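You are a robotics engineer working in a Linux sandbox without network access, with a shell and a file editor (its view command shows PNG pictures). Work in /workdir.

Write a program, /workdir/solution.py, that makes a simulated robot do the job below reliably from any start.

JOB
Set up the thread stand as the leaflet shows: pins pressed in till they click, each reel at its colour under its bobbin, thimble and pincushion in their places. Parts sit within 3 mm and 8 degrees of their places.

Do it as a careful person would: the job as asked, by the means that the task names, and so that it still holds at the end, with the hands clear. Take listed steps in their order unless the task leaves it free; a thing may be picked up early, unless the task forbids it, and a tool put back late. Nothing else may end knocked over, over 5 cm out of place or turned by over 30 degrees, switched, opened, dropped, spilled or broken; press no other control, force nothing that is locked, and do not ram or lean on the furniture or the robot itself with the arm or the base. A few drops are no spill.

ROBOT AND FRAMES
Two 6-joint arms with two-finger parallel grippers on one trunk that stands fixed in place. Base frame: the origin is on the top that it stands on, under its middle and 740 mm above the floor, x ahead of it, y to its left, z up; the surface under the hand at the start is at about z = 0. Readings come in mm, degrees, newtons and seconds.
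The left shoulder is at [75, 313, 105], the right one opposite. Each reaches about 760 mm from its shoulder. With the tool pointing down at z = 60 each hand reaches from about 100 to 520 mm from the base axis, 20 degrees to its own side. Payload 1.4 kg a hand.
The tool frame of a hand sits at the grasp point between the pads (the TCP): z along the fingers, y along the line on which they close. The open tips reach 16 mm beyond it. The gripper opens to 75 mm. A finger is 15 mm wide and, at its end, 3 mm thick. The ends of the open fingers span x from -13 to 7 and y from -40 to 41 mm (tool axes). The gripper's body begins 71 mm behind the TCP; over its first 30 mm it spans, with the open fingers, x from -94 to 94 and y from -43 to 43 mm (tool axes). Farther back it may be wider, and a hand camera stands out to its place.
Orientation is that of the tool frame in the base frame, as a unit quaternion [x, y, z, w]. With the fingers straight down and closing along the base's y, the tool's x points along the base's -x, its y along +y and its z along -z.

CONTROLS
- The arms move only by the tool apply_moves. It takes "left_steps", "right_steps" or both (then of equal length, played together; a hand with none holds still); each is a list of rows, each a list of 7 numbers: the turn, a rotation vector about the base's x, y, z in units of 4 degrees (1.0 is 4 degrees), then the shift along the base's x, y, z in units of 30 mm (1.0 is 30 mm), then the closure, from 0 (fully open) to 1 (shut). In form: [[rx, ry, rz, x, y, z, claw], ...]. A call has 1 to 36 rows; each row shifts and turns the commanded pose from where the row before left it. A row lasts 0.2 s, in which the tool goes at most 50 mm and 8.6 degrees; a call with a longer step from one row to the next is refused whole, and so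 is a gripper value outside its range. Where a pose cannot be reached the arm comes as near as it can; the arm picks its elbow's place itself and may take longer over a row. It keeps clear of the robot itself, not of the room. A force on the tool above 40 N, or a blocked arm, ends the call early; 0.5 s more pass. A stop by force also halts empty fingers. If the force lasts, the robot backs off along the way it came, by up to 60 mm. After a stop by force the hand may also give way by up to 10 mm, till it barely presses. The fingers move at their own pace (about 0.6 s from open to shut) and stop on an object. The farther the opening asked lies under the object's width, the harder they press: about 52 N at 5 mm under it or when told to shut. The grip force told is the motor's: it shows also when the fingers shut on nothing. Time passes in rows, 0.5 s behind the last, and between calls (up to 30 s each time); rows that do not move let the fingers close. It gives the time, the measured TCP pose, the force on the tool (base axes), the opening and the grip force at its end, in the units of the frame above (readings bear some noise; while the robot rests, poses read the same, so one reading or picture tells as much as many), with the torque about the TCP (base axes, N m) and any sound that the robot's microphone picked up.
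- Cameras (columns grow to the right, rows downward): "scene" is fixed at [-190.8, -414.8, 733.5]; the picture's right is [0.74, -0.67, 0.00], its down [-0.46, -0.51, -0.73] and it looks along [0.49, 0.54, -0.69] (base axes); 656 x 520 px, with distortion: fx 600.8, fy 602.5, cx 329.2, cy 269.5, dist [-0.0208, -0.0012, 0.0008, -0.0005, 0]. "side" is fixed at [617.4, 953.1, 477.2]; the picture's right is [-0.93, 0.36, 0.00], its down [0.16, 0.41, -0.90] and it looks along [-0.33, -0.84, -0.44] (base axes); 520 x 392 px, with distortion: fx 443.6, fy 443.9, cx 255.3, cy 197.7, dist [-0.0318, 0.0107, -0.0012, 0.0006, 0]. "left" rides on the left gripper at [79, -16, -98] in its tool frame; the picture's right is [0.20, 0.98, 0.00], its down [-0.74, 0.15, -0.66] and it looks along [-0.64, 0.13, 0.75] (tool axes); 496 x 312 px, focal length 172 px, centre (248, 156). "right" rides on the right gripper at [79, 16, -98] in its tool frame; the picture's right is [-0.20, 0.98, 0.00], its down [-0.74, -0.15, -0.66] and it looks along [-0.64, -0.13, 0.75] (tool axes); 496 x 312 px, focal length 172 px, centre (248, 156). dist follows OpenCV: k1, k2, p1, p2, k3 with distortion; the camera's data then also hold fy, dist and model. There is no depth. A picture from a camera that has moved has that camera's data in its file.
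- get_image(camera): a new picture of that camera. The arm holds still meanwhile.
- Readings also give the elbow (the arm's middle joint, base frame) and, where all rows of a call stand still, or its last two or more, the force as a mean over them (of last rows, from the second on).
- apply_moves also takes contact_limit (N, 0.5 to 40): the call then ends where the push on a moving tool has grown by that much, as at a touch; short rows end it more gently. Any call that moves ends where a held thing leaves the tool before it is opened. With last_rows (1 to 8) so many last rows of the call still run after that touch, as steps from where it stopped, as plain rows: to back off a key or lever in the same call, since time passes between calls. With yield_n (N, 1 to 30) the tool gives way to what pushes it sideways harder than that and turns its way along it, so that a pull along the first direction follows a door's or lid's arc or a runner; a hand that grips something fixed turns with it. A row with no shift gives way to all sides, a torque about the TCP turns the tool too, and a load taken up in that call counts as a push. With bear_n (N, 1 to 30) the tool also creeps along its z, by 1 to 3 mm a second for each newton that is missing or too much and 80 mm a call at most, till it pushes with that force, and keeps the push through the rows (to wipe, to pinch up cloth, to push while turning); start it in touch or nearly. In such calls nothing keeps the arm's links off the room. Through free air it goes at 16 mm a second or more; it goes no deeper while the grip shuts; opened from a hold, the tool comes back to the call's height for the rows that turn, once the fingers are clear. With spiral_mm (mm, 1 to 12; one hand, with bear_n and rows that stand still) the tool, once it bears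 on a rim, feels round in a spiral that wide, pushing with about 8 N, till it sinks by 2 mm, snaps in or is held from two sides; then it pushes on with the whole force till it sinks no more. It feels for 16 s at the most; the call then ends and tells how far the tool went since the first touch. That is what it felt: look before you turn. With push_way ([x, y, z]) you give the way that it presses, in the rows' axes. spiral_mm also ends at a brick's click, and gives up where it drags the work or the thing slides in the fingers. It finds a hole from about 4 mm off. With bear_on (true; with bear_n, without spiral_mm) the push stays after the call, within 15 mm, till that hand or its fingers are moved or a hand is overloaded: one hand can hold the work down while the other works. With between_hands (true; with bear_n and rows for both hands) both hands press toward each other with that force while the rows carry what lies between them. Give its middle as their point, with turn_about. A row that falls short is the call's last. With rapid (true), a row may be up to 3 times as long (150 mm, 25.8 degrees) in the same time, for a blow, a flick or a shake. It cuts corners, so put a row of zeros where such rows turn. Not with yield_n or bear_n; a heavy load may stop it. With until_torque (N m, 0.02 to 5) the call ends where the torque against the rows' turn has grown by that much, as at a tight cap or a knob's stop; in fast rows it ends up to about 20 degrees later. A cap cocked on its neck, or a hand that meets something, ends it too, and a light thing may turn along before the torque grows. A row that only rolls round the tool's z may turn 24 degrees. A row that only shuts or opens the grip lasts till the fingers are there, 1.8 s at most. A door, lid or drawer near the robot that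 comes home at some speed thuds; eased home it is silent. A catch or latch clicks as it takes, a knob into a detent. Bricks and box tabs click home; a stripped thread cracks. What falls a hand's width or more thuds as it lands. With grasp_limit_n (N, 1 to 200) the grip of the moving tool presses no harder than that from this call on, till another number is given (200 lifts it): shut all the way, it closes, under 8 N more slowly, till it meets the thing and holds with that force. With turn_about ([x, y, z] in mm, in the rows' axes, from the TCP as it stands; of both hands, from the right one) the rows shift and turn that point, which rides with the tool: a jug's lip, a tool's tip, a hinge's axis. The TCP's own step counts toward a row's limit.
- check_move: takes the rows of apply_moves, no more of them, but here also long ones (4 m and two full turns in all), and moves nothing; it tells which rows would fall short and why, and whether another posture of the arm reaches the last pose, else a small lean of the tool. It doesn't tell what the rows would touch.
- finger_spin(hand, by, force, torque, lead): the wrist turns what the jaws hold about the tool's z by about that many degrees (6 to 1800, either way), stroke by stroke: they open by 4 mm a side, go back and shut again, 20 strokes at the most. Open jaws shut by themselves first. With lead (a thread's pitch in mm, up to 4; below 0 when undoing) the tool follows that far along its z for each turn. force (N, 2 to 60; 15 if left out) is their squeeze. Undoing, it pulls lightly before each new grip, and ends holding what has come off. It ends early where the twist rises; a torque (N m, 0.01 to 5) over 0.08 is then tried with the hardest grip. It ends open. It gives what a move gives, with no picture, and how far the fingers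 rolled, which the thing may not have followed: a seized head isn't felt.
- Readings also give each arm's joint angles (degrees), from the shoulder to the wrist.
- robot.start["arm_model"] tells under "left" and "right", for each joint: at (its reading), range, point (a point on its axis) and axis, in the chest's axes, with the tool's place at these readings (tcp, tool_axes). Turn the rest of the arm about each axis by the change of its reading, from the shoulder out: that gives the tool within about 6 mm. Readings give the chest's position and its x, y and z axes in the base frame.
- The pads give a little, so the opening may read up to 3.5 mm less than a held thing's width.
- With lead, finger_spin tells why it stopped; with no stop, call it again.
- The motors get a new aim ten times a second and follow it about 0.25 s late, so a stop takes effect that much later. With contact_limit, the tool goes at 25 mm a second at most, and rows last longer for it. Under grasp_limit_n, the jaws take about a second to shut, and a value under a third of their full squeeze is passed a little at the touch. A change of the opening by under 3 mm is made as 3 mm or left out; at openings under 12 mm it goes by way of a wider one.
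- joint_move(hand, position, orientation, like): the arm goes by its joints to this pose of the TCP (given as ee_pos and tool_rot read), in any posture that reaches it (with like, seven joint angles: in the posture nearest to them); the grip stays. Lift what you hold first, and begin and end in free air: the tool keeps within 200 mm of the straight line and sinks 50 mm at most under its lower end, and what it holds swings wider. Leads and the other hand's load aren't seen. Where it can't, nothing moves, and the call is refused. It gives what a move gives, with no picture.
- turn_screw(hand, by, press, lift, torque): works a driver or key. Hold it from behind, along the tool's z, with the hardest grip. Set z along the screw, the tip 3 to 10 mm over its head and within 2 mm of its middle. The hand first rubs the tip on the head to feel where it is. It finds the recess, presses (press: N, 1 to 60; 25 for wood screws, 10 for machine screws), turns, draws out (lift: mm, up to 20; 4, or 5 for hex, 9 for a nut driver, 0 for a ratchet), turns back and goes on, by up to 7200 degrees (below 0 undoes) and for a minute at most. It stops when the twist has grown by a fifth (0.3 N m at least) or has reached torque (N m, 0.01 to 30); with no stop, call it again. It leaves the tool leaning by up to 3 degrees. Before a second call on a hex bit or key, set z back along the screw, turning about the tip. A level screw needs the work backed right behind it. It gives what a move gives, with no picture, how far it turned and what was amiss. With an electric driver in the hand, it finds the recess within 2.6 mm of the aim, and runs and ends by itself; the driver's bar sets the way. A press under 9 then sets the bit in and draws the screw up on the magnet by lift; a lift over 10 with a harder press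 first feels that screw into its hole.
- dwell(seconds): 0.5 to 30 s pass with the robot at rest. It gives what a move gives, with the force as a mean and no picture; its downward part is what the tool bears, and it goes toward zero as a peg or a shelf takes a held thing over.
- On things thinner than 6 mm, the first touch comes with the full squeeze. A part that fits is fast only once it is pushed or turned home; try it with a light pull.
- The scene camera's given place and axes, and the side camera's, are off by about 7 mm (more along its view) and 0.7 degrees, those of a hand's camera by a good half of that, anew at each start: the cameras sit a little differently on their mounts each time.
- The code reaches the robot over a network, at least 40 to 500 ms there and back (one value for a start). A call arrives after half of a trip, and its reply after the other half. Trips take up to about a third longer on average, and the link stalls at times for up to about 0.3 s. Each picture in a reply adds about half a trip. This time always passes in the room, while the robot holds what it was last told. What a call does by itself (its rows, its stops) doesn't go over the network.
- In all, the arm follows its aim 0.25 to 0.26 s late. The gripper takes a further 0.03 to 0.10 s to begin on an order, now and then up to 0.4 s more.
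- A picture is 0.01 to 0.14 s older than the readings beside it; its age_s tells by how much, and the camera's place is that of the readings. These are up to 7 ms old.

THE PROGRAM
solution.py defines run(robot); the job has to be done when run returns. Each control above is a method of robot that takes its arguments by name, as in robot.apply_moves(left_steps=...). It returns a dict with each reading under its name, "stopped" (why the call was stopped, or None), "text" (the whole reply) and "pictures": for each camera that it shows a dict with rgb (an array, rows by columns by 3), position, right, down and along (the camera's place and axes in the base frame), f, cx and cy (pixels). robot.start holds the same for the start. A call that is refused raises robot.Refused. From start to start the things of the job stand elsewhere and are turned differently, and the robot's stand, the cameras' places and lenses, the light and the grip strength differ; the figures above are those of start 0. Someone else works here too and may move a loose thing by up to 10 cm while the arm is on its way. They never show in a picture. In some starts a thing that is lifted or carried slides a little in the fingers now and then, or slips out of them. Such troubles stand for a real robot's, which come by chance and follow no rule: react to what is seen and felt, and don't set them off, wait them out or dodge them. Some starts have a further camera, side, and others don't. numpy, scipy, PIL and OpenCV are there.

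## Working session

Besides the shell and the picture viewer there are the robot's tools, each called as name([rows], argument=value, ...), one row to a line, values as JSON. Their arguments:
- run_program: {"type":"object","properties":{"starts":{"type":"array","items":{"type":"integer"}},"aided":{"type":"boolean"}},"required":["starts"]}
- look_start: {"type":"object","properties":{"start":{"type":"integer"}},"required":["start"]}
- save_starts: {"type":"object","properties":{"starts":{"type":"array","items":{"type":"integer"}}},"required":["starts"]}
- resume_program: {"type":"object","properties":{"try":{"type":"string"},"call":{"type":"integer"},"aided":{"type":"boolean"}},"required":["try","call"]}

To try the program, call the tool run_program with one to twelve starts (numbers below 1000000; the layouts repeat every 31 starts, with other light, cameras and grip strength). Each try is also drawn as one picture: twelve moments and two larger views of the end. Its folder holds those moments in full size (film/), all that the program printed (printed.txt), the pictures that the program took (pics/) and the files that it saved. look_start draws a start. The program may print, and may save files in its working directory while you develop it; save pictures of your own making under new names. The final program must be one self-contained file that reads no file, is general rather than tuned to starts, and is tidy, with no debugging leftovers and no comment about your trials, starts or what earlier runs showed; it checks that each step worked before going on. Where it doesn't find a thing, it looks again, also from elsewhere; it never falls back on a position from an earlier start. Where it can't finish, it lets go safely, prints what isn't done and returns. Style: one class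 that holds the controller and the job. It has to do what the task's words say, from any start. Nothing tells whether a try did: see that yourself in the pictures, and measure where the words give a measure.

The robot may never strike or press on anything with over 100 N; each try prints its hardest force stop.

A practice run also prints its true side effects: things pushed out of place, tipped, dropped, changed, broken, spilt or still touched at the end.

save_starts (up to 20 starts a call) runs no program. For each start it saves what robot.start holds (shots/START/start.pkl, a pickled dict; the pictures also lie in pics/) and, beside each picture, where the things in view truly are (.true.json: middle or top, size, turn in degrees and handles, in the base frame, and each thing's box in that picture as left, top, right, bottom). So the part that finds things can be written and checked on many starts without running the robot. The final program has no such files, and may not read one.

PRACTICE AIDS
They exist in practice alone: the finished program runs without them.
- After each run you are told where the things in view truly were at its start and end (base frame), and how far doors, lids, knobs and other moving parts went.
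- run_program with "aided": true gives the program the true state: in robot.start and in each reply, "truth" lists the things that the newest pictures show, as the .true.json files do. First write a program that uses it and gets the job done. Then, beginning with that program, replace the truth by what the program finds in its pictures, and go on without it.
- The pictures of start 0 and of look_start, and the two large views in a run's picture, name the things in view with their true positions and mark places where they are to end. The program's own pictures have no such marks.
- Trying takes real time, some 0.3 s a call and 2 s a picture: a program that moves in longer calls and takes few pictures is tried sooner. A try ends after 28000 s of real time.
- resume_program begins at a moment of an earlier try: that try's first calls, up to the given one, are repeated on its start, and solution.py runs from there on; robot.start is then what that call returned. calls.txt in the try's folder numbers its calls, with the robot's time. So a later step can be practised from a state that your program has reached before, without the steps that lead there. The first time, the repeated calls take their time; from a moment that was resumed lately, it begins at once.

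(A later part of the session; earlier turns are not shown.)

```bash
cd /workdir && cat src/5_job.py
```

```text
    # ---------------------------------------------------------------- finding everything

    def park(self, hand):
        if np.abs(self.true_joints(hand) - self.parking(hand)).max() > 6 * DEG:
            self.travel(hand, self.parking(hand))

    def fixed_views(self):
        return [self.view_of(name, self.robot.get_image(camera=name)["pictures"][name]) for name in self.cameras]

    def survey(self):
        """Finds the furniture with the fixed cameras, then looks around with both hands."""
        views = [self.view_of(name, self.robot.start["pictures"][name]) for name in self.cameras]
        for hand in SIDES:
            self.get_in_step(hand)
            self.look(hand)
            start = self.true_joints(hand)
            self.drive(hand, np.linspace(start, start - [0, 22 * DEG, 0, 0, 0, 0], 9)[1:])
            self.travel(hand, FOLDED)
        views += self.fixed_views()
        for hand, side in SIDES.items():
            self.travel(hand, FOLDED - [20 * side * DEG, 0, 0, 0, 0, 0])
        views += self.fixed_views()
        self.find_furniture(views, [self.stand, self.leaflet, self.holder])
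        fixed, views = views, views + self.look_around()
        if sum(dot.sightings > 0 for dot in self.dots) < 4:
            self.find_furniture(views, [self.stand])
            views = fixed + self.look_around()
        self.find_furniture([view for view in views if view.name in self.cameras], [self.leaflet])
        self.find_furniture(views, [self.holder])
        for view in fixed:
            self.see(view)

    def look_around(self, sought=None):
        """Looks over the table with both hands and the fixed cameras, or until a sought thing is seen."""
        views = []
        for hand in SIDES:
            self.park(hand)
        for hand in SIDES:
            views += [self.look(name) for name in self.cameras if sought]
            for lookout in LOOKOUTS:
                if any(sought in view.seen for view in views):
                    return views
                views += self.look_from(hand, *lookout)
            self.park(hand)
        return views + [self.look(name) for name in self.cameras]

    def look_for(self, things):
        """Looks from several sides where some things should be. Gives those that are not to be seen."""
        for hand in sorted(SIDES, key=lambda name: length(self.middle_of(things[0]) - shoulder(name))):
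            for yaw in (0, 70, -70):
                if things:
                    x, y, _ = (self.middle_of(things[0]) - shoulder(hand)) * [1, SIDES[hand], 0]
                    out = np.hypot(x, y)
                    views = [] if out > 650 else self.look_from(
                        hand, np.arctan2(y, x) / DEG, np.clip(out - 20, 200, 380), yaw, np.clip(out / 10 - 20, 8, 25))
                    things = [thing for thing in things if not any(thing in view.seen for view in views)]
        return things

    def look_from(self, hand, bearing, out, yaw, tilt):
        """Looks from high over the table, if the hand can get there."""
        arm, bearing, yaw = self.arms[hand], bearing * SIDES[hand] * DEG, yaw * SIDES[hand] * DEG
        self.park(other_than(hand))
        if not arm.load:
            arm.opening = FULL_GAP
        for height in (185, 170, 155):
            place = shoulder(hand) + [out * np.cos(bearing), out * np.sin(bearing), height]
            joints = self.posture(hand, place, attitude(bearing + yaw, tilt * DEG))
            if self.leeway(hand, joints) > 2 * DEG:
                if self.clearance(hand, joints[None], max(arm.gap, arm.opening), load=arm.load) > 18:
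                    if not self.attempt(self.travel, hand, joints):
                        return [self.look(hand)]
                break
        return []

    def find_again(self, frame):
        """Finds the stand or the holder after it has been moved."""
        self.loosen(frame, 40, 10 * DEG)
        self.find_furniture(self.look_around(), [frame])
        for thing in self.things:
            if thing.frame is frame:
                thing.misses = 0
        for name in self.cameras:
            self.look(name)

    # ---------------------------------------------------------------- taking

    def see_load(self, view, thing):
        """Measures how the held thing sits in the fingers, also after it has slid in them.

        A pin looks alike all along its length, so how far it has slid is left to the touch.
        """
        (place, tool), grip = view.tool, thing.grip
        foot, axis, slack = place + tool @ grip.foot, tool @ grip.axis, np.diag(grip.slack) @ np.kron(np.eye(2), tool.T)
        clear = self.clear_of(view, thing, foot, axis, *self.solids())
        best = self.fit(view, thing, foot, axis, clear, slack, place) or Record(support=0)
        if best.support < 0.6 and thing.kind != "pin":
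            fits = [self.fit(view, thing, foot - slide * UP, axis, clear, 2 * slack, place) 
                    for slide in span(-6, max(18, thing.height - 12), 3)]
            slid = max(filter(None, fits), key=lambda fit: fit.support, default=best)
            if slid.support > max(best.support + 0.2, 0.55):
                self.note("slid", thing.foot, thing.axis, (slid.foot - place) @ tool, slid.axis @ tool, best.support, slid.support)
                best, grip.foot, grip.axis = slid, (slid.foot - place) @ tool, slid.axis @ tool
        self.note("load", best.support and best.amounts, best.support)
        if best.support > 0.45:
            thing.foot, thing.axis = (best.foot - place) @ tool, best.axis @ tool

    def above(self, plan, rise):
        """The place of the TCP at some height on its way down to a thing."""
        return self.pose_of(plan.thing)[0] - plan.tool @ plan.hold + rise * plan.way

    def approach(self, plan):
        """Brings the open hand over a thing, if the robot lets it go on from there. Tells whether it did."""
        hand, thing = plan.hand, plan.thing
        self.park(other_than(hand))
        if abs(self.arms[hand].gap - self.opening_for(thing)) > 3:
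            self.set_gap(hand, self.opening_for(thing))
        lift = self.lift(thing, self.pose_of(thing)[1])
        hover, *beyond = (self.posture(hand, self.above(plan, rise), plan.tool) for rise in (lift, lift / 2, -2))
        path = self.path_to(hand, hover, beyond)
        if path:
            thing.tried.append((hand, plan.tool, self.pose_of(thing)[0]))
            self.drive(hand, path)
        return bool(path)

    def take(self, plan):
        """Picks up the thing under the hand. Returns without it if it is elsewhere than was planned for."""
        thing, hand, tool, arm = plan.thing, plan.hand, plan.tool, self.arms[plan.hand]
        planned, sightings = self.pose_of(thing), thing.sightings
        lift = self.lift(thing, planned[1])
        self.look(hand, thing)
        foot, axis = self.pose_of(thing)
        if not thing.misses and (length(foot - planned[0]) > 6 or length(axis - planned[1]) > 8 * DEG):
            thing.tried.pop()
            return
        require(thing.misses < 2, "it is not where it was seen")
        for rise in (min(lift - 6, thing.height + 6 - GRIPS[thing.kind][1] * axis[2]), 0, 0, 0):
            self.glide(hand, self.above(plan, rise), tool)
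            self.trim(hand, plan.hold, self.above(plan, rise), tool, 1.2)
            self.look(hand, thing if rise else None)
            off = self.above(plan, rise) - self.tool_pose(hand)[0]
            self.note("take", rise, thing.misses, off)
            require(not rise or not thing.misses or thing.sightings > sightings and thing.kind in ("pin", "thimble"),
                    "it is not where it was seen")
            require(length(off) < 6, "it has been moved")
            if rise == 0 and length(off) < 1.6:
                break
        self.set_gap(hand, 0)
        self.note("shut", arm.gap)
        if abs(arm.gap + 1 - GRIPS[thing.kind][0]) > 2.5:
            thing.fallen = True
            require(False, "the fingers missed it")
        (foot, axis), (place, tool) = self.pose_of(thing), self.tool_pose(hand)
        thing.hand, thing.done, thing.misses, arm.load = hand, False, 0, thing
        thing.foot, thing.axis = self.foot_first(thing, (foot - place) @ tool * [1, 0, 1], unit(axis @ tool * [1, 0, 1]))
        thing.grip = Record(foot=thing.foot, axis=thing.axis, up=tool[2], tries=0,
                            slack=GRIP_SLACK * (1 if axis[2] > 0.7 else 2))
        self.glide(hand, place + lift * plan.way, tool, 4)
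        self.look(hand)
        thing.tried.pop()

    # ---------------------------------------------------------------- placing

    def offset(self, thing, seat):
        """Where a thing's foot is, counted from its seat."""
        return self.pose_of(thing)[0] - self.in_frame(seat.frame, seat.point)

    def stance_at(self, thing, seat):
        """The best tool axes with which the held thing goes onto a seat, or None."""
        up = thing.axis if seat.upright else thing.grip.up
        cost, tools = self.seatings(thing.hand, thing, thing.foot[None], up[None], seat)
        self.note("stance", cost.min(), tools[0, cost.argmin()][:, 0], tools[0, cost.argmin()][:, 2])
        return tools[0, cost.argmin()] if np.isfinite(cost).any() else None

    def carry(self, thing, seat, tool):
        """Takes the held thing to over a seat."""
        foot = self.in_frame(seat.frame, seat.point)
        thing.tried.append((thing.hand, tool, foot))
        self.park(other_than(thing.hand))
        self.travel(thing.hand, self.posture(thing.hand, foot + seat.rise * UP - tool @ thing.foot, tool))
        return self.look(thing.hand)

    def move_foot(self, thing, seat, offset, tool, touching=False):
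        """Brings the held thing's foot to an offset from its seat."""
        tool = uprighting(tool @ thing.axis) @ tool if seat.upright else tool
        place = self.in_frame(seat.frame, seat.point) + offset - tool @ thing.foot
        self.glide(thing.hand, place, tool, 2.5 if length(offset - self.offset(thing, seat)) < 20 else 5, touching)
        if not touching:
            self.trim(thing.hand, thing.foot, place, tool, 0.35 * seat.play + 0.2)
        return self.offset(thing, seat)

    def press(self, hand, force):
        self.drive(hand, [self.true_joints(hand)] * 6, True, force * np.array([0.25, 0.5, 0.75, 1, 1, 1]))

    def press_home(self, thing, seat):
        """Presses a pin harder and harder as long as it sinks. Tells whether it has clicked."""
        self.heard = ""
        for force in (16, 22, 28):
            before = self.offset(thing, seat)[2]
            self.press(thing.hand, force)
            after = self.offset(thing, seat)[2]
            self.note("press", force, self.offset(thing, seat), self.reply[f"{thing.hand}_ft_force"], self.heard)
            if "snap" in self.heard or after > max(seat.entry - 7, before - 4):
                break
        self.drive(thing.hand, [self.true_joints(thing.hand)] * 4, True, force * np.array([0.5, 0.2, 0, 0]))
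        return "snap" in self.heard

    def enter(self, thing, seat, tool):
        """Dabs for the seat's opening, each time where it is likeliest to be, and pushes the thing home."""
        hand, spots = thing.hand, grid(span(-6, 6, 0.4), span(-6, 6, 0.4), [0])
        chance = np.exp(-0.5 * (length(spots) / 1.0) ** 2) + 0.03 * np.exp(-0.5 * (length(spots) / 3) ** 2)

        def finds(places):
            return 0.92 / (1 + (length(places[..., None, :] - spots) / seat.play) ** 6)

        for _ in range(12):
            aim = spots[np.argmax(finds(spots) @ chance)]
            for _ in range(3):
                self.move_foot(thing, seat, aim + (seat.entry + 4) * UP, tool)
                view = self.look(hand)
                off = self.offset(thing, seat)
                self.note("hover", aim, off, self.pose_of(thing)[1] / DEG, [t.name for t in view.seen if t.frame is seat.frame].__len__())
                require(thing.kind == "pin" or length((off - aim)[:2]) < 7, "something is in its way")
                if length((off - aim)[:2]) < 0.5 * seat.play + 0.3 or off[2] > seat.entry + 6:
                    break
            touch = self.move_foot(thing, seat, aim + (seat.entry - 6.5) * UP, tool, True)
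            self.note("dab", touch, self.reply[f"{hand}_ft_force"])
            if thing.kind == "pin":
                if self.press_home(thing, seat):
                    return
            elif touch[2] < seat.entry - 3:
                down = self.move_foot(thing, seat, touch * [1, 1, 0] - 0.5 * UP, tool, True)
                self.note("down", down, self.reply[f"{hand}_ft_force"])
                require(length(down[:2]) < 6, "it went down beside its seat")
                if down[2] < max(4, seat.entry - 9):
                    return
            if touch[2] > seat.entry + 2.5:
                thing.grip.foot = thing.grip.foot - thing.grip.axis * (touch[2] - seat.entry)
                thing.foot = thing.foot - thing.axis * (touch[2] - seat.entry)
            else:
                chance *= 1 - finds(touch * [1, 1, 0])
            self.move_foot(thing, seat, self.offset(thing, seat) * [1, 1, 0] + (seat.entry + 5) * UP, tool, True)
        require(False, "it does not go in")

    def put(self, thing, seat, tool):
        """Seats the held thing on the stand and lets go of it."""
        self.loosen(self.stand, 0.3, 0.1 * DEG)
        view = self.carry(thing, seat, tool)
        if not any(mark.frame is self.stand for mark in view.seen) and sum(dot.misses > 0 for dot in self.dots) > 1:
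            self.find_again(self.stand)
            return
        thing.grip.tries += 1
        self.enter(thing, seat, tool)
        self.note("seated", self.offset(thing, seat), self.tool_pose(thing.hand)[1][:, 0], self.state[self.stand.slot][2] / DEG)
        self.leave_seated(thing, seat)
        if thing not in self.let_go(thing, seat.rise).seen and thing.kind != "pin":
            self.confirm([thing])

    @staticmethod
    def leave_seated(thing, seat):
        thing.frame, thing.foot, thing.axis, thing.tried, seat.thing = seat.frame, seat.point, UP, [], thing
        thing.done, thing.fallen = True, False

    def confirm(self, things):
        """Makes sure that things are on their seats. Those that are not count as lost."""
        for thing in self.look_for(things):
            self.note("unconfirmed", thing.name)
            self.lose(thing)

    def lose(self, thing):
        """Notes that a thing has fallen from where it was."""
        self.leave_loose(thing, self.pose_of(thing)[0] * [1, 1, 0], UP, 40)
        thing.hand, thing.own.known, thing.tried, thing.fallen = None, False, [], True

    def set_aside(self, thing, goal):
        """Sets the held thing down on a clear spot, upright if it can, from where it can go on to its goal."""
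        options = []
        for upright in (True, False)[thing.kind == "pin":]:
            axis = UP if upright else self.tool_pose(thing.hand)[1] @ thing.axis
            height = 0 if upright else -self.floor_under(thing, np.zeros(3), uprighting(thing.grip.up) @ thing.axis)
            for spot in self.free_spots(thing.hand, self.in_frame(goal.frame, goal.point)):
                place, axes = self.frame_pose(self.stand)
                seat = Record(frame=self.stand, point=(spot + height * UP - place) @ axes, entry=0, rise=40,
                              upright=upright)
                tool = self.stance_at(thing, seat)
                if tool is not None:
                    onward = self.plans(thing, spot + height * UP, tool @ thing.axis, goal)
                    options.append((onward[0].cost if onward else np.inf, seat, tool))
                    if options[-1][0] < 12:
                        break
            if options:
                break
        require(options, "there is no room to set it down")
        _, seat, tool = min(options, key=lambda option: option[0])
        self.carry(thing, seat, tool)
        for height in span(seat.rise - 8, -3, 7):
            if self.move_foot(thing, seat, height * UP, tool, True)[2] > height + 4:
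                break
        foot, axis = self.pose_of(thing)
        axis = UP if seat.upright else unit(axis * [1, 1, 0])
        self.leave_loose(thing, foot - self.floor_under(thing, foot, axis) * UP, axis, 3)
        self.let_go(thing, seat.rise)

    def leave_loose(self, thing, foot, axis, spread):
        """Notes that a thing rests somewhere by itself."""
        middle = foot + axis * thing.height / 2
        self.set_frame(thing.own, [middle[0], middle[1], 0], [spread, spread, DEG])
        thing.frame, thing.axis, thing.done, thing.misses = thing.own, axis, False, 0
        thing.foot = foot - middle * [1, 1, 0]

    def let_go(self, thing, rise):
        """Opens the fingers, raises them clear and looks at the thing."""
        hand, arm = thing.hand, self.arms[thing.hand]
        thing.hand, arm.load, thing.misses = None, None, 0
        self.set_gap(hand, arm.gap + 13)
        place, tool = self.tool_pose(hand)
        self.glide(hand, place + rise * UP, tool, 6)
        view = self.look(hand, thing)
        self.note("placed", thing.name, thing in view.seen, thing.misses)
        return view
```

```bash
cd /workdir && cat src/1_filter.py
```

```text
class ThreadStandJob:
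    """The controller and the job."""

    def __init__(self, robot):
        self.robot = robot
        self.random = np.random.default_rng(0)
        self.state, self.spread = np.zeros(0), np.zeros((0, 0))
        self.cameras = {name: self.add_state(np.zeros(6), [5, 5, 6] + [0.55 * DEG] * 3)
                        for name in robot.start["pictures"] if name not in SIDES}
        self.gains, self.heard = {}, ""
        self.arms = {}
        for hand in SIDES:
            joints = self.read_joints(hand, robot.start)
            self.arms[hand] = Record(
                slot=self.add_arm(), joints=joints, command=joints.copy(), bias=np.zeros(6),
                way=np.zeros(6), gap=FULL_GAP, opening=FULL_GAP, load=None, tips_seen=0, in_step=False,
                barred=np.zeros((0, 6)))
        self.bounds = np.full(len(BEARINGS), -np.inf)
        for hand, arm in self.arms.items():
            self.widen(shoulder(hand), 140)
            self.widen(self.arm_balls(arm.joints, shoulder(hand))[-1, :3], 125)
        self.stand, self.holder, self.leaflet, table = (self.add_frame() for _ in range(4))
        self.set_frame(table, np.zeros(3), [0.5, 0.5, DEG])
        self.dots = [self.add_thing("dot", c, self.stand, place) for c, place in zip(COLOURS, DOTS)]
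        self.holes = [self.add_thing("hole", c, self.stand, place) for c, place in zip(COLOURS, HOLES)]
        self.pins = [self.add_thing("pin", None, self.holder, place, f"pin {k + 1}") for k, place in enumerate(SOCKETS)]
        self.reels = [self.add_thing("reel", c) for c in COLOURS]
        self.bobbins = [self.add_thing("bobbin", c) for c in COLOURS]
        self.cushion, self.thimble = self.add_thing("pincushion"), self.add_thing("thimble")
        self.parts = self.pins + self.reels + self.bobbins + [self.cushion, self.thimble]
        self.things = self.parts + self.dots + self.holes + [self.add_thing("mast", None, table)]

    # ---------------------------------------------------------------- the filter

    def add_state(self, mean, spread):
        first = len(self.state)
        self.state = np.r_[self.state, mean]
        self.spread = np.pad(self.spread, (0, len(mean)))
        self.spread[first:, first:] = np.diag(np.square(spread))
        return slice(first, len(self.state))

    def add_arm(self):
        slot, coupling = self.add_state(ARM_MEAN, ARM_SPREAD), np.eye(len(ARM_MEAN))
        places, axes, _ = chain(HOME)
        coupling[BASE, OFFSET] = -np.cross(axes, places[6] - places[:6]).T
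        self.spread[slot, slot] = coupling @ self.spread[slot, slot] @ coupling.T
        return slot

    def add_frame(self):
        """A place and turn on the table."""
        return Record(slot=self.add_state(np.zeros(3), np.ones(3)), known=False)

    def set_frame(self, frame, pose, spread):
        self.state[frame.slot] = pose
        self.spread[frame.slot], self.spread[:, frame.slot] = 0, 0
        self.spread[frame.slot, frame.slot] = np.diag(np.square(spread))
        frame.known = True

    def loosen(self, frame, shift, angle=0.0):
        self.spread[frame.slot, frame.slot] += np.diag(np.square([shift, shift, angle]))

    @staticmethod
    def spread_of(frame, spread):
        return np.sqrt(np.diag(spread)[frame.slot][:2].max())

    def add_thing(self, kind, colour=None, frame=None, foot=(0, 0, 0), name=None):
        """A round thing: the middle of its foot and its axis, in a frame or in the hand that holds it."""
        own = self.add_frame() if kind in GRIPS else None
        return Record(name=name or f"{colour or 'the'} {kind}", kind=kind, colour=colour, own=own,
                      frame=frame or own, foot=np.array(foot, float), axis=UP, hand=None, done=False,
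                      radius=SIZES[kind][0], height=SIZES[kind][1], sightings=0, misses=0, tried=[], fallen=False)

    def frame_pose(self, frame):
        x, y, yaw = self.state[frame.slot]
        return np.array([x, y, 0.0]), turn(2, yaw)

    def in_frame(self, frame, points):
        place, axes = self.frame_pose(frame)
        return place + points @ axes.T

    def pose_of(self, thing):
        place, axes = self.tool_pose(thing.hand) if thing.hand else self.frame_pose(thing.frame)
        return place + axes @ thing.foot, axes @ thing.axis

    def middle_of(self, thing):
        foot, axis = self.pose_of(thing)
        return foot + axis * thing.height / 2

    def error_model(self, hand, joints):
        """How the errors of the joints follow from an arm's share of the filter."""
        model = np.zeros(joints.shape + ARM_MEAN.shape)
        model[..., OFFSET] = model[..., WOBBLE] = np.eye(6)
        model[..., 1:5, SAG] = gravity(joints)[..., None] * np.eye(4)
        model[..., 0, LASH] = self.arms[hand].way[0]
        return model

    def joint_error(self, hand, joints):
        return self.error_model(hand, joints) @ self.state[self.arms[hand].slot]

    def true_joints(self, hand):
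        joints = self.arms[hand].joints
        return joints + self.joint_error(hand, joints)

    def motor_joints(self, hand, joints):
        return joints - self.joint_error(hand, joints - self.joint_error(hand, joints))

    def base(self, hand):
        return shoulder(hand) + self.state[self.arms[hand].slot][BASE]

    def tool_pose(self, hand):
        return forward(self.true_joints(hand), self.base(hand))

    def posture(self, hand, place, tool):
        return inverse(place - self.base(hand), tool)

    @staticmethod
    def read_joints(hand, reply):
        """The motors' angles from the joint readings, refined by the finer reading of the TCP."""
        side, read = SIDES[hand], reply[f"{hand}_joint angles"]
        joints = np.radians([-side * read[0], read[1], read[3] - 90, read[4] - 90, side * (read[5] - 90),
                             side * read[6]])
        places, axes, tool = chain(joints, shoulder(hand))
        read_tool = Rotation.from_quat(reply[f"{hand}_tool_rot"]).as_matrix()
        slope = np.r_[np.cross(axes, places[6] - places[:6]).T / 0.1, axes.T / 0.001, np.eye(6) / 0.001]
        miss = np.r_[(reply[f"{hand}_ee_pos"] - places[6]) / 0.1, spin_of(read_tool @ tool.T) / 0.001, np.zeros(6)]
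        return joints + np.linalg.lstsq(slope, miss, rcond=None)[0]

    def take_readings(self, reply):
        self.reply, self.heard = reply, self.heard + str(reply.get("heard", ""))
        for hand, arm in self.arms.items():
            joints = self.read_joints(hand, reply)
            moved = joints - arm.joints
            arm.way = np.where(np.abs(moved) > 0.12 * DEG, np.sign(moved), arm.way)
            arm.joints, arm.gap = joints, reply[f"{hand}_finger_gap"]
            if length(moved) > 0.15 * DEG:
                keep = 0.93 * np.exp(-length(moved) / (25 * DEG))
                index = np.arange(len(self.state))[arm.slot][WOBBLE]
                self.state[index] *= keep
                self.spread[index] *= keep
                self.spread[:, index] *= keep
                self.spread[index, index] += (1 - keep ** 2) * ARM_SPREAD[WOBBLE] ** 2

    def aim(self, view):
        """Sets a view's pose from the filter, and the slope of its shift and turn over the state."""
        view.slope = np.zeros((6, len(self.state)))
        if view.name in self.cameras:
            slot = self.cameras[view.name]
            view.place, view.axes = view.told[0] + self.state[slot][:3], spin(self.state[slot][3:]) @ view.told[1]
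            view.slope[:, slot] = np.eye(6)
            return
        slot = self.arms[view.name].slot
        model, error = self.error_model(view.name, view.joints), self.state[slot]
        places, axes, tool = chain(view.joints + model @ error, self.base(view.name))
        mount = camera_mount(view.name)
        view.tool = places[6], tool
        view.place = places[6] + tool @ (mount[0] + error[MOUNT][:3])
        view.axes = tool @ spin(error[MOUNT][3:]) @ mount[1]
        slope = np.r_[np.cross(axes, view.place - places[:6]).T, axes.T] @ model
        slope[:, MOUNT], slope[:3, BASE] = np.kron(np.eye(2), tool), np.eye(3)
        view.slope[:, slot] = slope

    def predict(self, view, frame, point):
        """A point of a frame, or else of the view's tool, in the camera's axes, with its slope."""
        slope = view.slope.copy()
        if frame:
            place, axes = self.frame_pose(frame)
            slope[:3, frame.slot] -= np.c_[np.eye(3)[:, :2], np.cross(UP, axes @ point)]
        else:
            place, axes = view.tool
            slope[:, self.arms[view.name].slot][:, np.r_[OFFSET, SAG, LASH, WOBBLE, BASE]] = 0
        sight = place + axes @ point - view.place
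        return sight @ view.axes, view.axes.T @ (np.cross(sight, slope[3:].T).T - slope[:3])

    def correct(self, view, sightings):
        """Corrects the filter by sightings of points, leaving out those that the rest contradict."""
        prior, kept = self.state.copy(), list(sightings)
        for _ in range(3):
            self.aim(view)
            if not kept:
                return kept
            slopes, misses = [], []
            for sighting in kept:
                expected, slope = self.predict(view, sighting.frame, sighting.point)
                slopes.append(sighting.weight @ slope)
                misses.append(sighting.weight @ (sighting.seen - expected + slope @ (self.state - prior)))
            while kept:
                slope, miss = np.concatenate(slopes), np.concatenate(misses)
                trust = np.linalg.inv(slope @ self.spread @ slope.T + np.eye(len(miss)))
                pull, count = (trust @ miss).reshape(-1, 3), np.arange(len(kept))
                blocks = trust.reshape(len(kept), 3, -1, 3)[count, :, count]
                surprise = (pull * np.linalg.solve(blocks, pull[..., None])[..., 0]).sum(1)
                worst = np.argmax(surprise)
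                if surprise[worst] < 20:
                    break
                del kept[worst], slopes[worst], misses[worst]
            gain = self.spread @ slope.T @ trust
            self.state = prior + gain @ miss if kept else prior
        if kept:
            spread = self.spread - gain @ slope @ self.spread
            self.spread = (spread + spread.T) / 2
        self.aim(view)
        return kept

    @staticmethod
    def sighting(view, frame, point, seen, scatter, pixels):
        """A point of a frame, seen at a place with the given covariance and an error in pixels."""
        sight = seen - view.place
        scatter = scatter + np.eye(3) * (pixels * (sight @ view.axes[:, 2]) / view.focal[0]) ** 2
        scatter = scatter + np.outer(sight, sight) * 0.02 ** 2
        weight = np.linalg.inv(np.linalg.cholesky(view.axes.T @ scatter @ view.axes))
        return Record(frame=frame, point=point, seen=sight @ view.axes, weight=weight)
```

```bash
cd /workdir && cat src/3_vision.py
```

```text
    # ---------------------------------------------------------------- pictures

    def view_of(self, name, picture):
        """A picture with its camera's data, white-balanced on the table."""
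        view = Record(name=name, focal=np.array([picture["f"], picture.get("fy", picture["f"])]),
                      centre=np.array([picture["cx"], picture["cy"]]) - 0.5,
                      lens=np.array(picture.get("dist", np.zeros(5))), maps={},
                      told=(picture["position"], np.stack([picture[k] for k in ("right", "down", "along")], 1)),
                      joints=self.arms[name].joints if name in SIDES else None)
        self.aim(view)
        image = picture["rgb"].astype(np.float32)
        tables = self.gains.setdefault(name, [])
        if len(tables) < 7:
            colours = sample(image, project(view, grid(span(40, 460, 12), span(-600, 600, 12), [0]))[None])[0]
            colours = colours[(colours.max(1) > 90) & (colours.min(1) > 0.6 * colours.max(1))]
            tables.append(np.median(colours, 0) if len(colours) > 30 else TABLE_COLOUR)
        view.image = image * (TABLE_COLOUR / np.median(tables, 0)).astype(np.float32)
        view.size = np.array(image.shape[1::-1])
        self.mask_arms(view)
        return view

    def mask_arms(self, view):
        """Marks the pixels that the arms cover. The camera's own fingers are kept apart."""
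        view.arms, view.fingers = np.zeros(view.image.shape[:2], np.uint8), {}
        corners = unit(grid([-1, 0, 1], [-1, 0, 1], [-1, 0, 1]))
        for hand, arm in self.arms.items():
            place, tool = self.tool_pose(hand)
            parts = [project(view, place + part[::3] @ tool.T) for part in self.hand_parts(hand, arm.gap)]
            balls = self.arm_balls(self.true_joints(hand), self.base(hand))[:-1]
            if hand == view.name:
                for side in (1, -1):
                    edge = project(view, place + finger(arm.gap, side) @ tool.T)
                    view.fingers[side] = paint(np.zeros_like(view.arms), edge, margin=1)
                parts, balls = parts[2:3], balls[:5]
            for pixels in parts:
                paint(view.arms, pixels, margin=0 if hand == view.name else 5)
            for ball in balls:
                paint(view.arms, project(view, ball[:3] + corners * ball[3]), margin=3)

    def class_map(self, view, label):
        """One where a pixel belongs to a colour class, minus one elsewhere."""
        if not view.maps:
            view.maps["hsv"] = cv2.split(cv2.cvtColor(view.image / 255, cv2.COLOR_RGB2HSV))
        if label not in view.maps:
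            hue, saturation, value = view.maps["hsv"]
            blueness = (view.image[..., 2] - view.image[..., 0]) / (255 * value + 5)
            if label in HUES:
                low, high, least = HUES[label]
                inside = ((hue - low) % 360 < high - low) & (saturation > least) & (value > 0.12)
            elif label in ("white", "steel"):
                inside = (blueness > -0.105) & (saturation < 0.3) & (value > (0.5 if label == "white" else 0.2))
            elif label == "table":
                inside = (blueness < -0.09) & (saturation < 0.36) & (value > 0.3)
            elif label in ("dull", "odd"):
                inside = (np.maximum(self.class_map(view, "table"), self.class_map(view, "wood")) > 0) ^ (label == "odd")
            elif label == "dark":
                inside = (value < 0.42) & (blueness > -0.3)
            else:
                inside = value < 0.68 * cv2.blur(value, (15, 15))
            view.maps[label] = np.where(inside, 1, -1).astype(np.float32)
        return view.maps[label]

    def clear_of(self, view, thing, foot, axis, owners, solids):
        """One where nothing is expected between the camera and a thing, zero elsewhere."""
        hidden, middle = view.arms.copy(), foot + axis * thing.height / 2
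        if view.fingers:
            place, tool = view.tool
            gap, local, eye = self.arms[view.name].gap, (middle - place) @ tool, (view.place - place) @ tool
            for side, mask in view.fingers.items():
                if max(side * local[1], side * eye[1]) > gap / 2 - 1:
                    hidden |= mask
            load = self.arms[view.name].load
            if load and load is not thing:
                for _, _, pixels in self.outline(view, load, *self.pose_of(load)):
                    paint(hidden, pixels, margin=3)
        steps = span(0.02, 1.4, 0.02)
        line = view.place + steps[:, None] * (middle - view.place)
        apart = prism_distance(line[:, None], solids, flat=True)
        near = prism_distance(line[:, None], solids).min(0) < thing.height / 2 + thing.radius + 12
        inside = apart[np.searchsorted(steps, 0.995)] < 0
        ahead = (steps[apart.argmin(0)] < 0.99) & (solids[:, 7] > min(foot[2], middle[2]) + 2)
        for k in np.flatnonzero(near & np.where(inside, solids[:, 6] > middle[2], ahead)):
            if owners[k] is not thing:
                paint(hidden, project(view, prism_corners(solids[k])), margin=1)
        return (1 - hidden).astype(np.float32)

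    @staticmethod
    def outline(view, thing, foot, axis):
        """A thing's parts from the farthest to the nearest: class, points on its rings, their pixels."""
        angles = np.arange(32) * np.pi / 16
        circle = 1.003 * np.c_[np.cos(angles), np.sin(angles)] @ across(axis)
        parts = []
        for label, rings in BARE.get(thing.kind, []) * bool(axis[2] < 0.7 or thing.kind == "pin" and thing.hand) \
                + SHAPES[thing.kind]:
            points = np.concatenate([foot + axis * z + circle * radius for radius, z in rings])
            parts.append((thing.colour if label == "own" else label, points, project(view, points)))
        return parts[::1 if axis @ (view.place - foot) > thing.height / 2 else -1]

    def locate(self, view, thing, foot, axis, reach, clear):
        """Slides a thing's colour template over the picture, by up to reach pixels."""
        parts = self.outline(view, thing, foot, axis)
        pixels = np.concatenate([p for _, _, p in parts])
        if not np.isfinite(pixels).all() or np.ptp(pixels, axis=0).max() > 250:
            return Record(foot=foot, quality=0.0, visible=0.0)
        corner = np.floor(pixels.min(0)) - 4
        size = (np.ceil(pixels.max(0)) + 5 - corner).astype(int)
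        canvas = np.zeros(size[::-1] * 3, np.uint8)
        for k, (_, _, outline) in enumerate(parts):
            paint(canvas, (outline - corner) * 3 + 1, k + 1)
        body = (canvas > 0).astype(np.uint8)
        ring = cv2.dilate(body, np.ones((21, 21), np.uint8)) - cv2.dilate(body, np.ones((7, 7), np.uint8))
        labels = list(dict.fromkeys(label for label, _, _ in parts if label))
        regions = [(label, 0.7 / len(labels), np.isin(canvas, [k + 1 for k, p in enumerate(parts) if p[0] == label]))
                   for label in labels] + [({"pincushion": "red", "thimble": "odd"}.get(thing.kind, labels[0]), -0.3, ring)]
        reach = int(np.ceil(reach))
        shift = np.c_[np.eye(2), reach - corner]

        def crop(image):
            return cv2.warpAffine(image, shift, tuple(map(int, size + 2 * reach)), flags=cv2.INTER_NEAREST)

        clear, score, visible = crop(clear), 0, 0
        for label, weight, region in regions:
            template = cv2.resize(region.astype(np.float32), tuple(map(int, size)), interpolation=cv2.INTER_AREA)
            template /= max(template.sum(), 1e-3)
            score = score + weight * cv2.matchTemplate(crop(self.class_map(view, label)) * clear, template,
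                                                       cv2.TM_CCORR)
            visible = visible + abs(weight) * cv2.matchTemplate(clear, template, cv2.TM_CCORR)
        offsets = grid(*[np.arange(-reach, reach + 1)] * 2)[:, ::-1]
        quality = ((score + 0.03) / (visible + 0.06)).ravel()
        best = np.argmax((1.2 * score / (visible + 0.2)).ravel() - 0.05 * (length(offsets) / reach) ** 2)
        middle = foot + axis * thing.height / 2
        depth = (middle - view.place) @ view.axes[:, 2]
        moved = view.place + ray(view, project(view, middle) + offsets[best]) * depth - middle
        return Record(foot=foot + moved, quality=quality[best], visible=min(visible.ravel()[best], 1.0),
                      expected=visible[reach, reach])

    def contour(self, view, thing, foot, axis, clear):
        """Points on a thing's visible edges, with the edges' normals in the picture."""
        points, normals, covers = [], [], []
        for _, rings, pixels in self.outline(view, thing, foot, axis)[::-1]:
            if not np.isfinite(pixels).all():
                continue
            hull = cv2.convexHull(pixels.astype(np.float32), returnPoints=False)[:, 0]
            loop = np.r_[hull, hull[0]]
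            sides = np.diff(pixels[loop], axis=0)
            arc = np.r_[0, np.cumsum(length(sides))]
            at = np.linspace(0, arc[-1], int(np.clip(arc[-1] / 2.5, 12, 48)), endpoint=False)
            side = np.clip(np.searchsorted(arc, at, "right") - 1, 0, len(sides) - 1)
            share = (at - arc[side]) / np.maximum(length(sides[side]), 1e-6)
            edge = rings[loop[side]] + share[:, None] * (rings[loop[side + 1]] - rings[loop[side]])
            outward, where = unit(sides[:, ::-1] * [1, -1]), project(view, edge)
            keep = np.ones(len(at), bool)
            for normal, level in covers:
                keep &= (where @ normal.T - level).max(1) > 1.0
            probes = where[:, None] + outward[side][:, None] * np.array([-1.0, 0, 1.5])[:, None]
            keep &= sample(clear, probes).min(1) > 0.5
            points.append(edge[keep])
            normals.append(outward[side][keep])
            covers.append((outward, (outward * pixels[hull]).sum(1)))
        return (np.concatenate(points), np.concatenate(normals)) if points else (np.zeros((0, 3)), np.zeros((0, 2)))

    @staticmethod
    def trace(view, pixels, normals, reach):
        """The strongest change of colour near each pixel, along its normal: its offset and its strength."""
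        steps = np.arange(-reach - 1, reach + 1.01, 0.5)
        profile = sample(view.image, pixels[:, None] + normals[:, None] * steps[:, None])
        change = length(profile[:, 2:] - profile[:, :-2])
        peaks = (change[:, 1:-1] >= change[:, :-2]) & (change[:, 1:-1] >= change[:, 2:])
        best = np.argmax(peaks * np.sqrt(change[:, 1:-1]) * np.exp(-0.5 * (steps[2:-2] / reach) ** 2), 1)
        rows = np.arange(len(pixels))
        before, peak, after = (change[rows, best + k] for k in range(3))
        offset = steps[2 + best] + np.clip(0.25 * (after - before) / np.maximum(2 * peak - before - after, 1e-3),
                                           -0.25, 0.25)
        return offset, np.clip((peak - 4) / 14, 0, 1) * peaks[rows, best]

    def fit(self, view, thing, foot, axis, clear, slack, pivot):
        """Fits a thing's edges. Each row of slack is a likely shift and turn about the pivot."""
        def posed(amounts):
            twist = amounts @ slack
            return pivot + twist[:3] + spin(twist[3:]) @ (foot - pivot), spin(twist[3:]) @ axis

        amounts = np.zeros(len(slack))
        for reach in (2.5, 1.5, 1.5):
            points, normals = self.contour(view, thing, *posed(amounts), clear)
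            if len(points) < 7:
                return None
            pixels = project(view, points)
            offset, strength = self.trace(view, pixels, normals, reach)
            nudged = points + 0.01 * (slack[:, None, :3] + np.cross(slack[:, None, 3:], points - pivot))
            slope = ((project(view, nudged) - pixels) * normals).sum(-1).T / 0.01
            step, noise = np.zeros(len(slack)), 0.3 * np.sqrt(max(len(points) / 14, 1))
            for width in (reach, 0.8, 0.5, 0.5):
                weight = strength / (1 + ((offset - slope @ step) / width) ** 2) / noise ** 2
                scatter = np.linalg.inv(slope.T * weight @ slope + np.eye(len(slack)))
                step = scatter @ (slope.T * weight @ offset - amounts)
            amounts = amounts + step
        foot, axis = posed(amounts)
        lever = slack[:, :3] + np.cross(slack[:, 3:], foot + axis * thing.height / 2 - pivot)
        return Record(foot=foot, axis=axis, scatter=lever.T @ scatter @ lever, amounts=amounts,
                      support=np.mean(strength * (np.abs(offset - slope @ step) < 0.7)))

    def measure(self, view, thing, foot, axis, reach, room):
        """Looks for a thing near an expected pose; gives how well it matched and the fit, if any."""
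        clear = self.clear_of(view, thing, foot, axis, *room)
        match = self.locate(view, thing, foot, axis, reach, clear)
        if match.visible < 0.36 or match.quality < 0.45:
            return match, None
        middle = match.foot + axis * thing.height / 2
        sight = middle - view.place
        slack = np.zeros((5, 6))
        slack[:2, :3], slack[2, :3] = across(unit(sight)) * length(sight) * 4 / view.focal[0], 0.06 * sight
        slack[3:, 3:] = across(axis) * DEG if axis[2] > 0.7 else [8 * DEG * UP, DEG * np.cross(axis, UP)]
        fit = self.fit(view, thing, match.foot, axis, clear, slack, middle)
        sound = fit and fit.support > (0.8 if thing.kind == "mast" else 0.35) and abs(fit.amounts[2]) < 4
        return match, fit if sound else None

    def sighting_of(self, view, thing, fit):
        play = 2.5 if thing.done and thing.kind != "pin" else 1.5 * (thing.kind == "mast")
        sighting = self.sighting(view, thing.frame, thing.foot + thing.axis * thing.height / 2,
                                 fit.foot + fit.axis * thing.height / 2, fit.scatter + np.eye(3) * play ** 2,
                                 0.45 if thing.own else 0.25)
        sighting.thing, sighting.axis = thing, fit.axis
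        return sighting

    def see(self, view, sought=None):
        """Corrects the filter by the known things in a picture and looks for those that are missing."""
        prior, sightings, tried, absent, kept = (self.state.copy(), self.spread.copy()), [], {}, {}, []
        self.aim(view)
        for _ in range(3):
            room, count = self.solids(), len(sightings)
            for k, thing in enumerate(self.things):
                if not thing.frame.known or thing.hand or any(s.thing is thing for s in sightings):
                    continue
                local, slope = self.predict(view, thing.frame, thing.foot + thing.axis * thing.height / 2)
                pixel = project(view, self.middle_of(thing))
                scale = view.focal[0] / max(local[2], 1)
                if not (np.abs(pixel - view.size / 2) < view.size / 2).all() or scale * thing.radius < 1.6:
                    continue
                lateral = np.c_[np.eye(2), -local[:2] / local[2]] @ slope
                doubt = 3 * np.sqrt(np.linalg.eigvalsh(lateral @ self.spread @ lateral.T)[-1]) + 2
                limit = {"hole": 14, "pin": 22, "mast": 12 * (view.name in SIDES and local[2] < 400)}.get(thing.kind, 120)
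                if doubt > min(limit, 0.6 * tried.get(k, np.inf)):
                    continue
                tried[k] = doubt
                match, fit = self.measure(view, thing, *self.pose_of(thing), min(doubt * scale + 1, 70), room)
                absent[k] = match.visible > 0 and match.expected > 0.7 and match.quality < 0.3
                if fit:
                    sightings.append(self.sighting_of(view, thing, fit))
            if len(sightings) == count:
                break
            self.state, self.spread = prior[0].copy(), prior[1].copy()
            kept = self.correct(view, sightings)
            marks = [s for s in kept if s.frame is self.stand]
            if 0 < len(marks) < 3 and self.spread_of(self.stand, prior[1]) > 12:
                self.state, self.spread = prior[0].copy(), prior[1].copy()
                kept = self.correct(view, [s for s in kept if s.frame is not self.stand])
        view.seen = [sighting.thing for sighting in kept]
        for sighting, thing in zip(kept, view.seen):
            if thing.axis[2] < 0.7 and view.name in SIDES:
                thing.axis = unit(sighting.axis * [1, 1, 0]) @ self.frame_pose(thing.frame)[1]
                thing.foot = sighting.point - thing.axis * thing.height / 2
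        for k in tried:
            thing = self.things[k]
            if thing in view.seen:
                thing.sightings, thing.misses = thing.sightings + (view.name in SIDES), 0
                if thing.sightings and not thing.fallen:
                    self.widen(self.middle_of(thing), 200)
            elif absent[k] or thing is sought or any(s.thing is thing for s in sightings):
                thing.misses += 1
        self.discover(view)
        view.maps.clear()

    def discover(self, view):
        """Looks all over a picture for loose things whose place is unknown or in doubt."""
        wanted = [t for t in self.parts if t.frame is t.own and not t.hand and t not in view.seen
                  and (t.misses or not t.frame.known or view.name in SIDES and t.sightings < 2)]
        if not wanted or not self.leaflet.known:
            return
        owners, solids = room = self.solids(wanted)
        taken, furniture = view.arms.copy(), np.zeros_like(view.arms)
        for owner, solid in zip(owners, solids):
            paint(furniture if owner is self.stand or owner is self.holder else taken,
                  project(view, prism_corners(solid)), margin=2)
        for dot in self.dots:
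            paint(taken, self.outline(view, dot, *self.pose_of(dot))[0][2], margin=1)
        for mask in view.fingers.values():
            taken |= mask
        for thing in wanted:
            label = thing.colour or {"pincushion": "red", "thimble": "steel"}.get(thing.kind, "brass")
            _, _, stats, centres = cv2.connectedComponentsWithStats((self.class_map(view, label) > 0).astype(np.uint8))
            covered = taken if thing.fallen else taken | furniture
            fits = [self.identify(view, thing, centre, stat[4], room) for stat, centre in zip(stats[1:], centres[1:])
                    if stat[4] > 5 and not covered[int(centre[1]), int(centre[0])]]
            best = max(filter(None, fits), key=lambda fit: fit.score, default=None)
            if best:
                self.leave_loose(thing, best.rest, best.axis, 40)
                self.correct(view, [self.sighting_of(view, thing, best)])
                thing.sightings = int(view.name in SIDES)
                view.seen.append(thing)
                for _, _, pixels in self.outline(view, thing, *self.pose_of(thing)):
                    paint(taken, pixels, margin=2)

    def resting(self, view, thing, pixel, axis):
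        """The foot of a thing that rests on the table or the furniture with its middle at a pixel."""
        owners, solids = self.solids(self.parts)
        tops = solids[[owner is self.stand or owner is self.holder for owner in owners]]
        half = axis * thing.height / 2
        for floor in [*np.sort(tops[:, 7])[::-1] * thing.fallen, 0]:
            middle = at_height(view, pixel, floor - self.floor_under(thing, -half, axis))
            if (prism_distance(middle, tops, flat=True)[tops[:, 7] == floor] < 0).any():
                break
        return middle - half

    def identify(self, view, thing, pixel, area, room):
        """The best fit of a thing to a patch of its colour, or None. One that has fallen may lie any way."""
        foot = self.resting(view, thing, pixel, UP)
        scale = view.focal[0] / max((foot - view.place) @ view.axes[:, 2], 1)
        size = scale ** 2 * thing.radius * np.hypot(2 * thing.height, np.pi * thing.radius)
        around = project(view, foot + unit(grid([-1, 0, 1], [-1, 0, 1], [0])) * (thing.radius + 22))[None]
        if not (foot[0] > -130 and min(length(foot - shoulder(hand)) for hand in SIDES) < 700
                and scale * thing.radius > 2 and 0.08 < area / size < 1.8
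                and (foot[2] > 1 or sample(np.maximum(self.class_map(view, "table"), 0), around).mean() > 0.3)):
            return None
        headings = np.arange(0, 180 if thing.kind in ALIKE else 360, 10 if thing.kind == "pin" else 20) * DEG
        best, reach = None, scale * max(thing.radius, thing.height / 3) + 2
        for axis in [UP, *turn(2, headings)[:, :, 0]][:None if thing.fallen else 1]:
            match, fit = self.measure(view, thing, self.resting(view, thing, pixel, axis), axis, reach, room)
            if fit and match.quality > 0.6 and match.visible > 0.7 and fit.support > 0.5 and abs(fit.amounts[2]) < 2.5:
                fit.score, fit.axis = match.quality + fit.support, UP if axis[2] else unit(fit.axis * [1, 1, 0])
                fit.rest = self.resting(view, thing, project(view, fit.foot + fit.axis * thing.height / 2), fit.axis)
                best = fit if not best or fit.score > best.score else best
        rivals = [t for t in self.parts if best and t is not thing and t.kind not in ("pin", "thimble")
                  and (t.colour or "red") == (thing.colour or thing.kind == "pincushion" and "red")]
        for rival in rivals:
            other = self.locate(view, rival, self.resting(view, rival, pixel, UP), UP, scale * rival.height / 2,
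                                1 - view.arms.astype(np.float32))
            if other.quality > best.score - best.support:
                return None
        return best

    def search(self, views, pattern, low, high, yaws):
        """The pose (x, y, yaw) at which a pattern of (class, weight, points) matches the views best."""
        cell, origin = 3.0, np.array(low) - 330.0
        xs, ys = (np.arange(a, b + 350, 5 * cell) + 2 * cell for a, b in zip(origin, high))
        shape = 5 * len(xs), 5 * len(ys)
        layers = [(np.zeros(shape, np.float32), np.array(points, float)[:, :2]) for _, _, points in pattern]
        for view in views:
            for (layer, _), (label, weight, points) in zip(layers, pattern):
                votes = self.class_map(view, label) * view.clear
                if label not in ("wood", "dark", "table"):
                    votes = cv2.dilate(np.maximum(votes, 0), np.ones((3, 3)))
                pixels = project(view, grid(xs, ys, [points[0][2]])).reshape(len(xs), len(ys), 2)
                layer += sample(votes, cv2.resize(pixels.astype(np.float32), shape[::-1])) * weight / len(points)
            view.maps.clear()

        def scores(places, yaw, blurred):
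            total = 0
            for layer, (_, points) in zip(blurred, layers):
                index = np.round((places[:, None] + points @ turn(2, yaw)[:2, :2].T - origin) / cell).astype(int)
                total = total + layer[index[..., 0], index[..., 1]].sum(1)
            return total

        def best_of(places, angles, blurred):
            table = np.array([scores(places, yaw, blurred) for yaw in angles])
            return sorted(((row.max(), *places[row.argmax()], yaw) for row, yaw in zip(table, angles)), reverse=True)

        rough = best_of(grid(span(low[0], high[0], 12), span(low[1], high[1], 12)), yaws,
                        [cv2.blur(layer, (5, 5)) for layer, _ in layers])
        sharp = [cv2.blur(layer, (2, 2)) for layer, _ in layers]
        _, *pose = max(best_of(grid(x + span(-12, 12, 2), y + span(-12, 12, 2)), yaw + span(-4, 4, 1) * DEG,
                                   sharp)[0] for _, x, y, yaw in rough[:10])
        return np.array(pose)

    def find_furniture(self, views, frames):
        """Finds the leaflet, the stand or the pins' holder by their colours and shapes."""
        def patch(label, weight, aside, heights):
            return [(label, weight / len(heights),
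                     grid([b * np.sin(LEAFLET_LEAN)], -span(*aside, 25), [round(b * np.cos(LEAFLET_LEAN))]))
                    for b in heights]

        def border(half_x, half_y, z):
            return np.r_[grid(span(-half_x, half_x, 25), [-half_y, half_y], [z]),
                         grid([-half_x, half_x], span(-half_y, half_y, 25), [z])]

        for frame in frames:
            owners, solids = self.solids()
            for view in views:
                self.aim(view)
                hidden = view.arms.copy()
                for mask in view.fingers.values():
                    hidden |= mask
                for owner, solid in zip(owners, solids):
                    if owner is None or owner is self.stand and frame is not owner:
                        paint(hidden, project(view, prism_corners(solid)), margin=3)
                view.clear = 1 - hidden
            if frame is self.stand:
                pattern = [("wood", 1, border(129, 67, 4)), ("wood", 1, border(129, 67, 24)),
                           ("wood", 1, border(129, 30, 48) + [0, 37, 0]), ("wood", -0.7, border(165, 105, 24))]
                pattern += [(c, 0.25, [dot // 1]) for c, dot in zip(COLOURS, DOTS)]
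                pose = self.search(views, pattern, (100, -420), (560, 420), np.arange(0, 360, 5) * DEG)
                self.set_frame(frame, pose, [20, 20, 4 * DEG])
            elif frame is self.holder:
                pins = [pin.foot for pin in self.pins if pin.frame is frame and not pin.hand]
                pattern = [("dark", 1, border(70, 40, 20)), ("dark", 1, border(70, 40, 4)),
                           ("dark", -1, border(100, 70, 20))]
                pattern += [("brass", len(pins) / 9, np.array(pins) * [1, 1, 0] + UP * z) for z in (24, 48, 72) if pins]
                pose = self.search(views, pattern, (60, -650), (680, 450), np.arange(0, 360, 5) * DEG)
                spread = 4 if any(view.name in SIDES for view in views) else 20
                self.set_frame(frame, pose, [spread, spread, 2.5 * DEG])
            else:
                pattern = (patch("wood", 2, (62, 188), (34, 64, 95)) + patch("wood", 1, (-65, 15), (34, 64))
                           + patch("wood", 0.4, (-175, -135), (190,)) + patch("wood", -1, (-90, 200), (10, 125))
                           + patch("table", -1, (-195, 195), (10, 125, 285)))
                pose = self.search(views, pattern, (280, -480), (780, 480), np.arange(-80, 81, 4) * DEG)
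                self.set_frame(frame, pose, [10, 10, 3 * DEG])
            self.widen(self.frame_pose(frame)[0], 200)

    def calibrate_camera(self, view):
        """Finds where a hand's camera sits on its mount from the tips of the open fingers."""
        arm, grey = self.arms[view.name], view.image.mean(-1)
        place, tool = view.tool
        sightings = []
        for side in (-1, 1):
            nominal = tip = np.array([7, side * (arm.gap / 2 + 1.45), 16.0])
            for half in (16, 7, 7):
                z, y = np.mgrid[half:-half - 0.01:-0.25, -half:half + 0.01:0.25]
                patch = sample(grey, project(view, place + (tip + np.stack([0 * y, y, z], -1)) @ tool.T))
                ground, black = np.percentile(patch, [70, 2])
                cover = np.clip((ground - patch) / max(ground - black, 1), 0, 1)
                _, blobs = cv2.connectedComponents((cover > 0.5).astype(np.uint8))
                own = blobs == 1 + np.argmax(np.bincount(blobs[-1], minlength=2)[1:])
                own = cv2.dilate(own.astype(np.uint8), np.ones((9, 9), np.uint8))
                width = np.clip((cover - 0.15) / 0.7, 0, 1) * own
                row = np.argmax(width.sum(1) > 4.8)
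                if row == 0 or ground < 100:
                    return
                end = np.interp(4.8, width.sum(1)[row - 1:row + 1], z[row - 1:row + 1, 0])
                tip = tip + [0, np.average(y, weights=width * (z > end - 3)), end]
            if np.std(patch[own == 0]) > 14:
                return
            seen = place + tool @ tip
            sightings.append(self.sighting(view, None, nominal, seen, np.outer(*[seen - view.place] * 2), 0.4))
        arm.tips_seen += len(self.correct(view, sightings)) == 2
```

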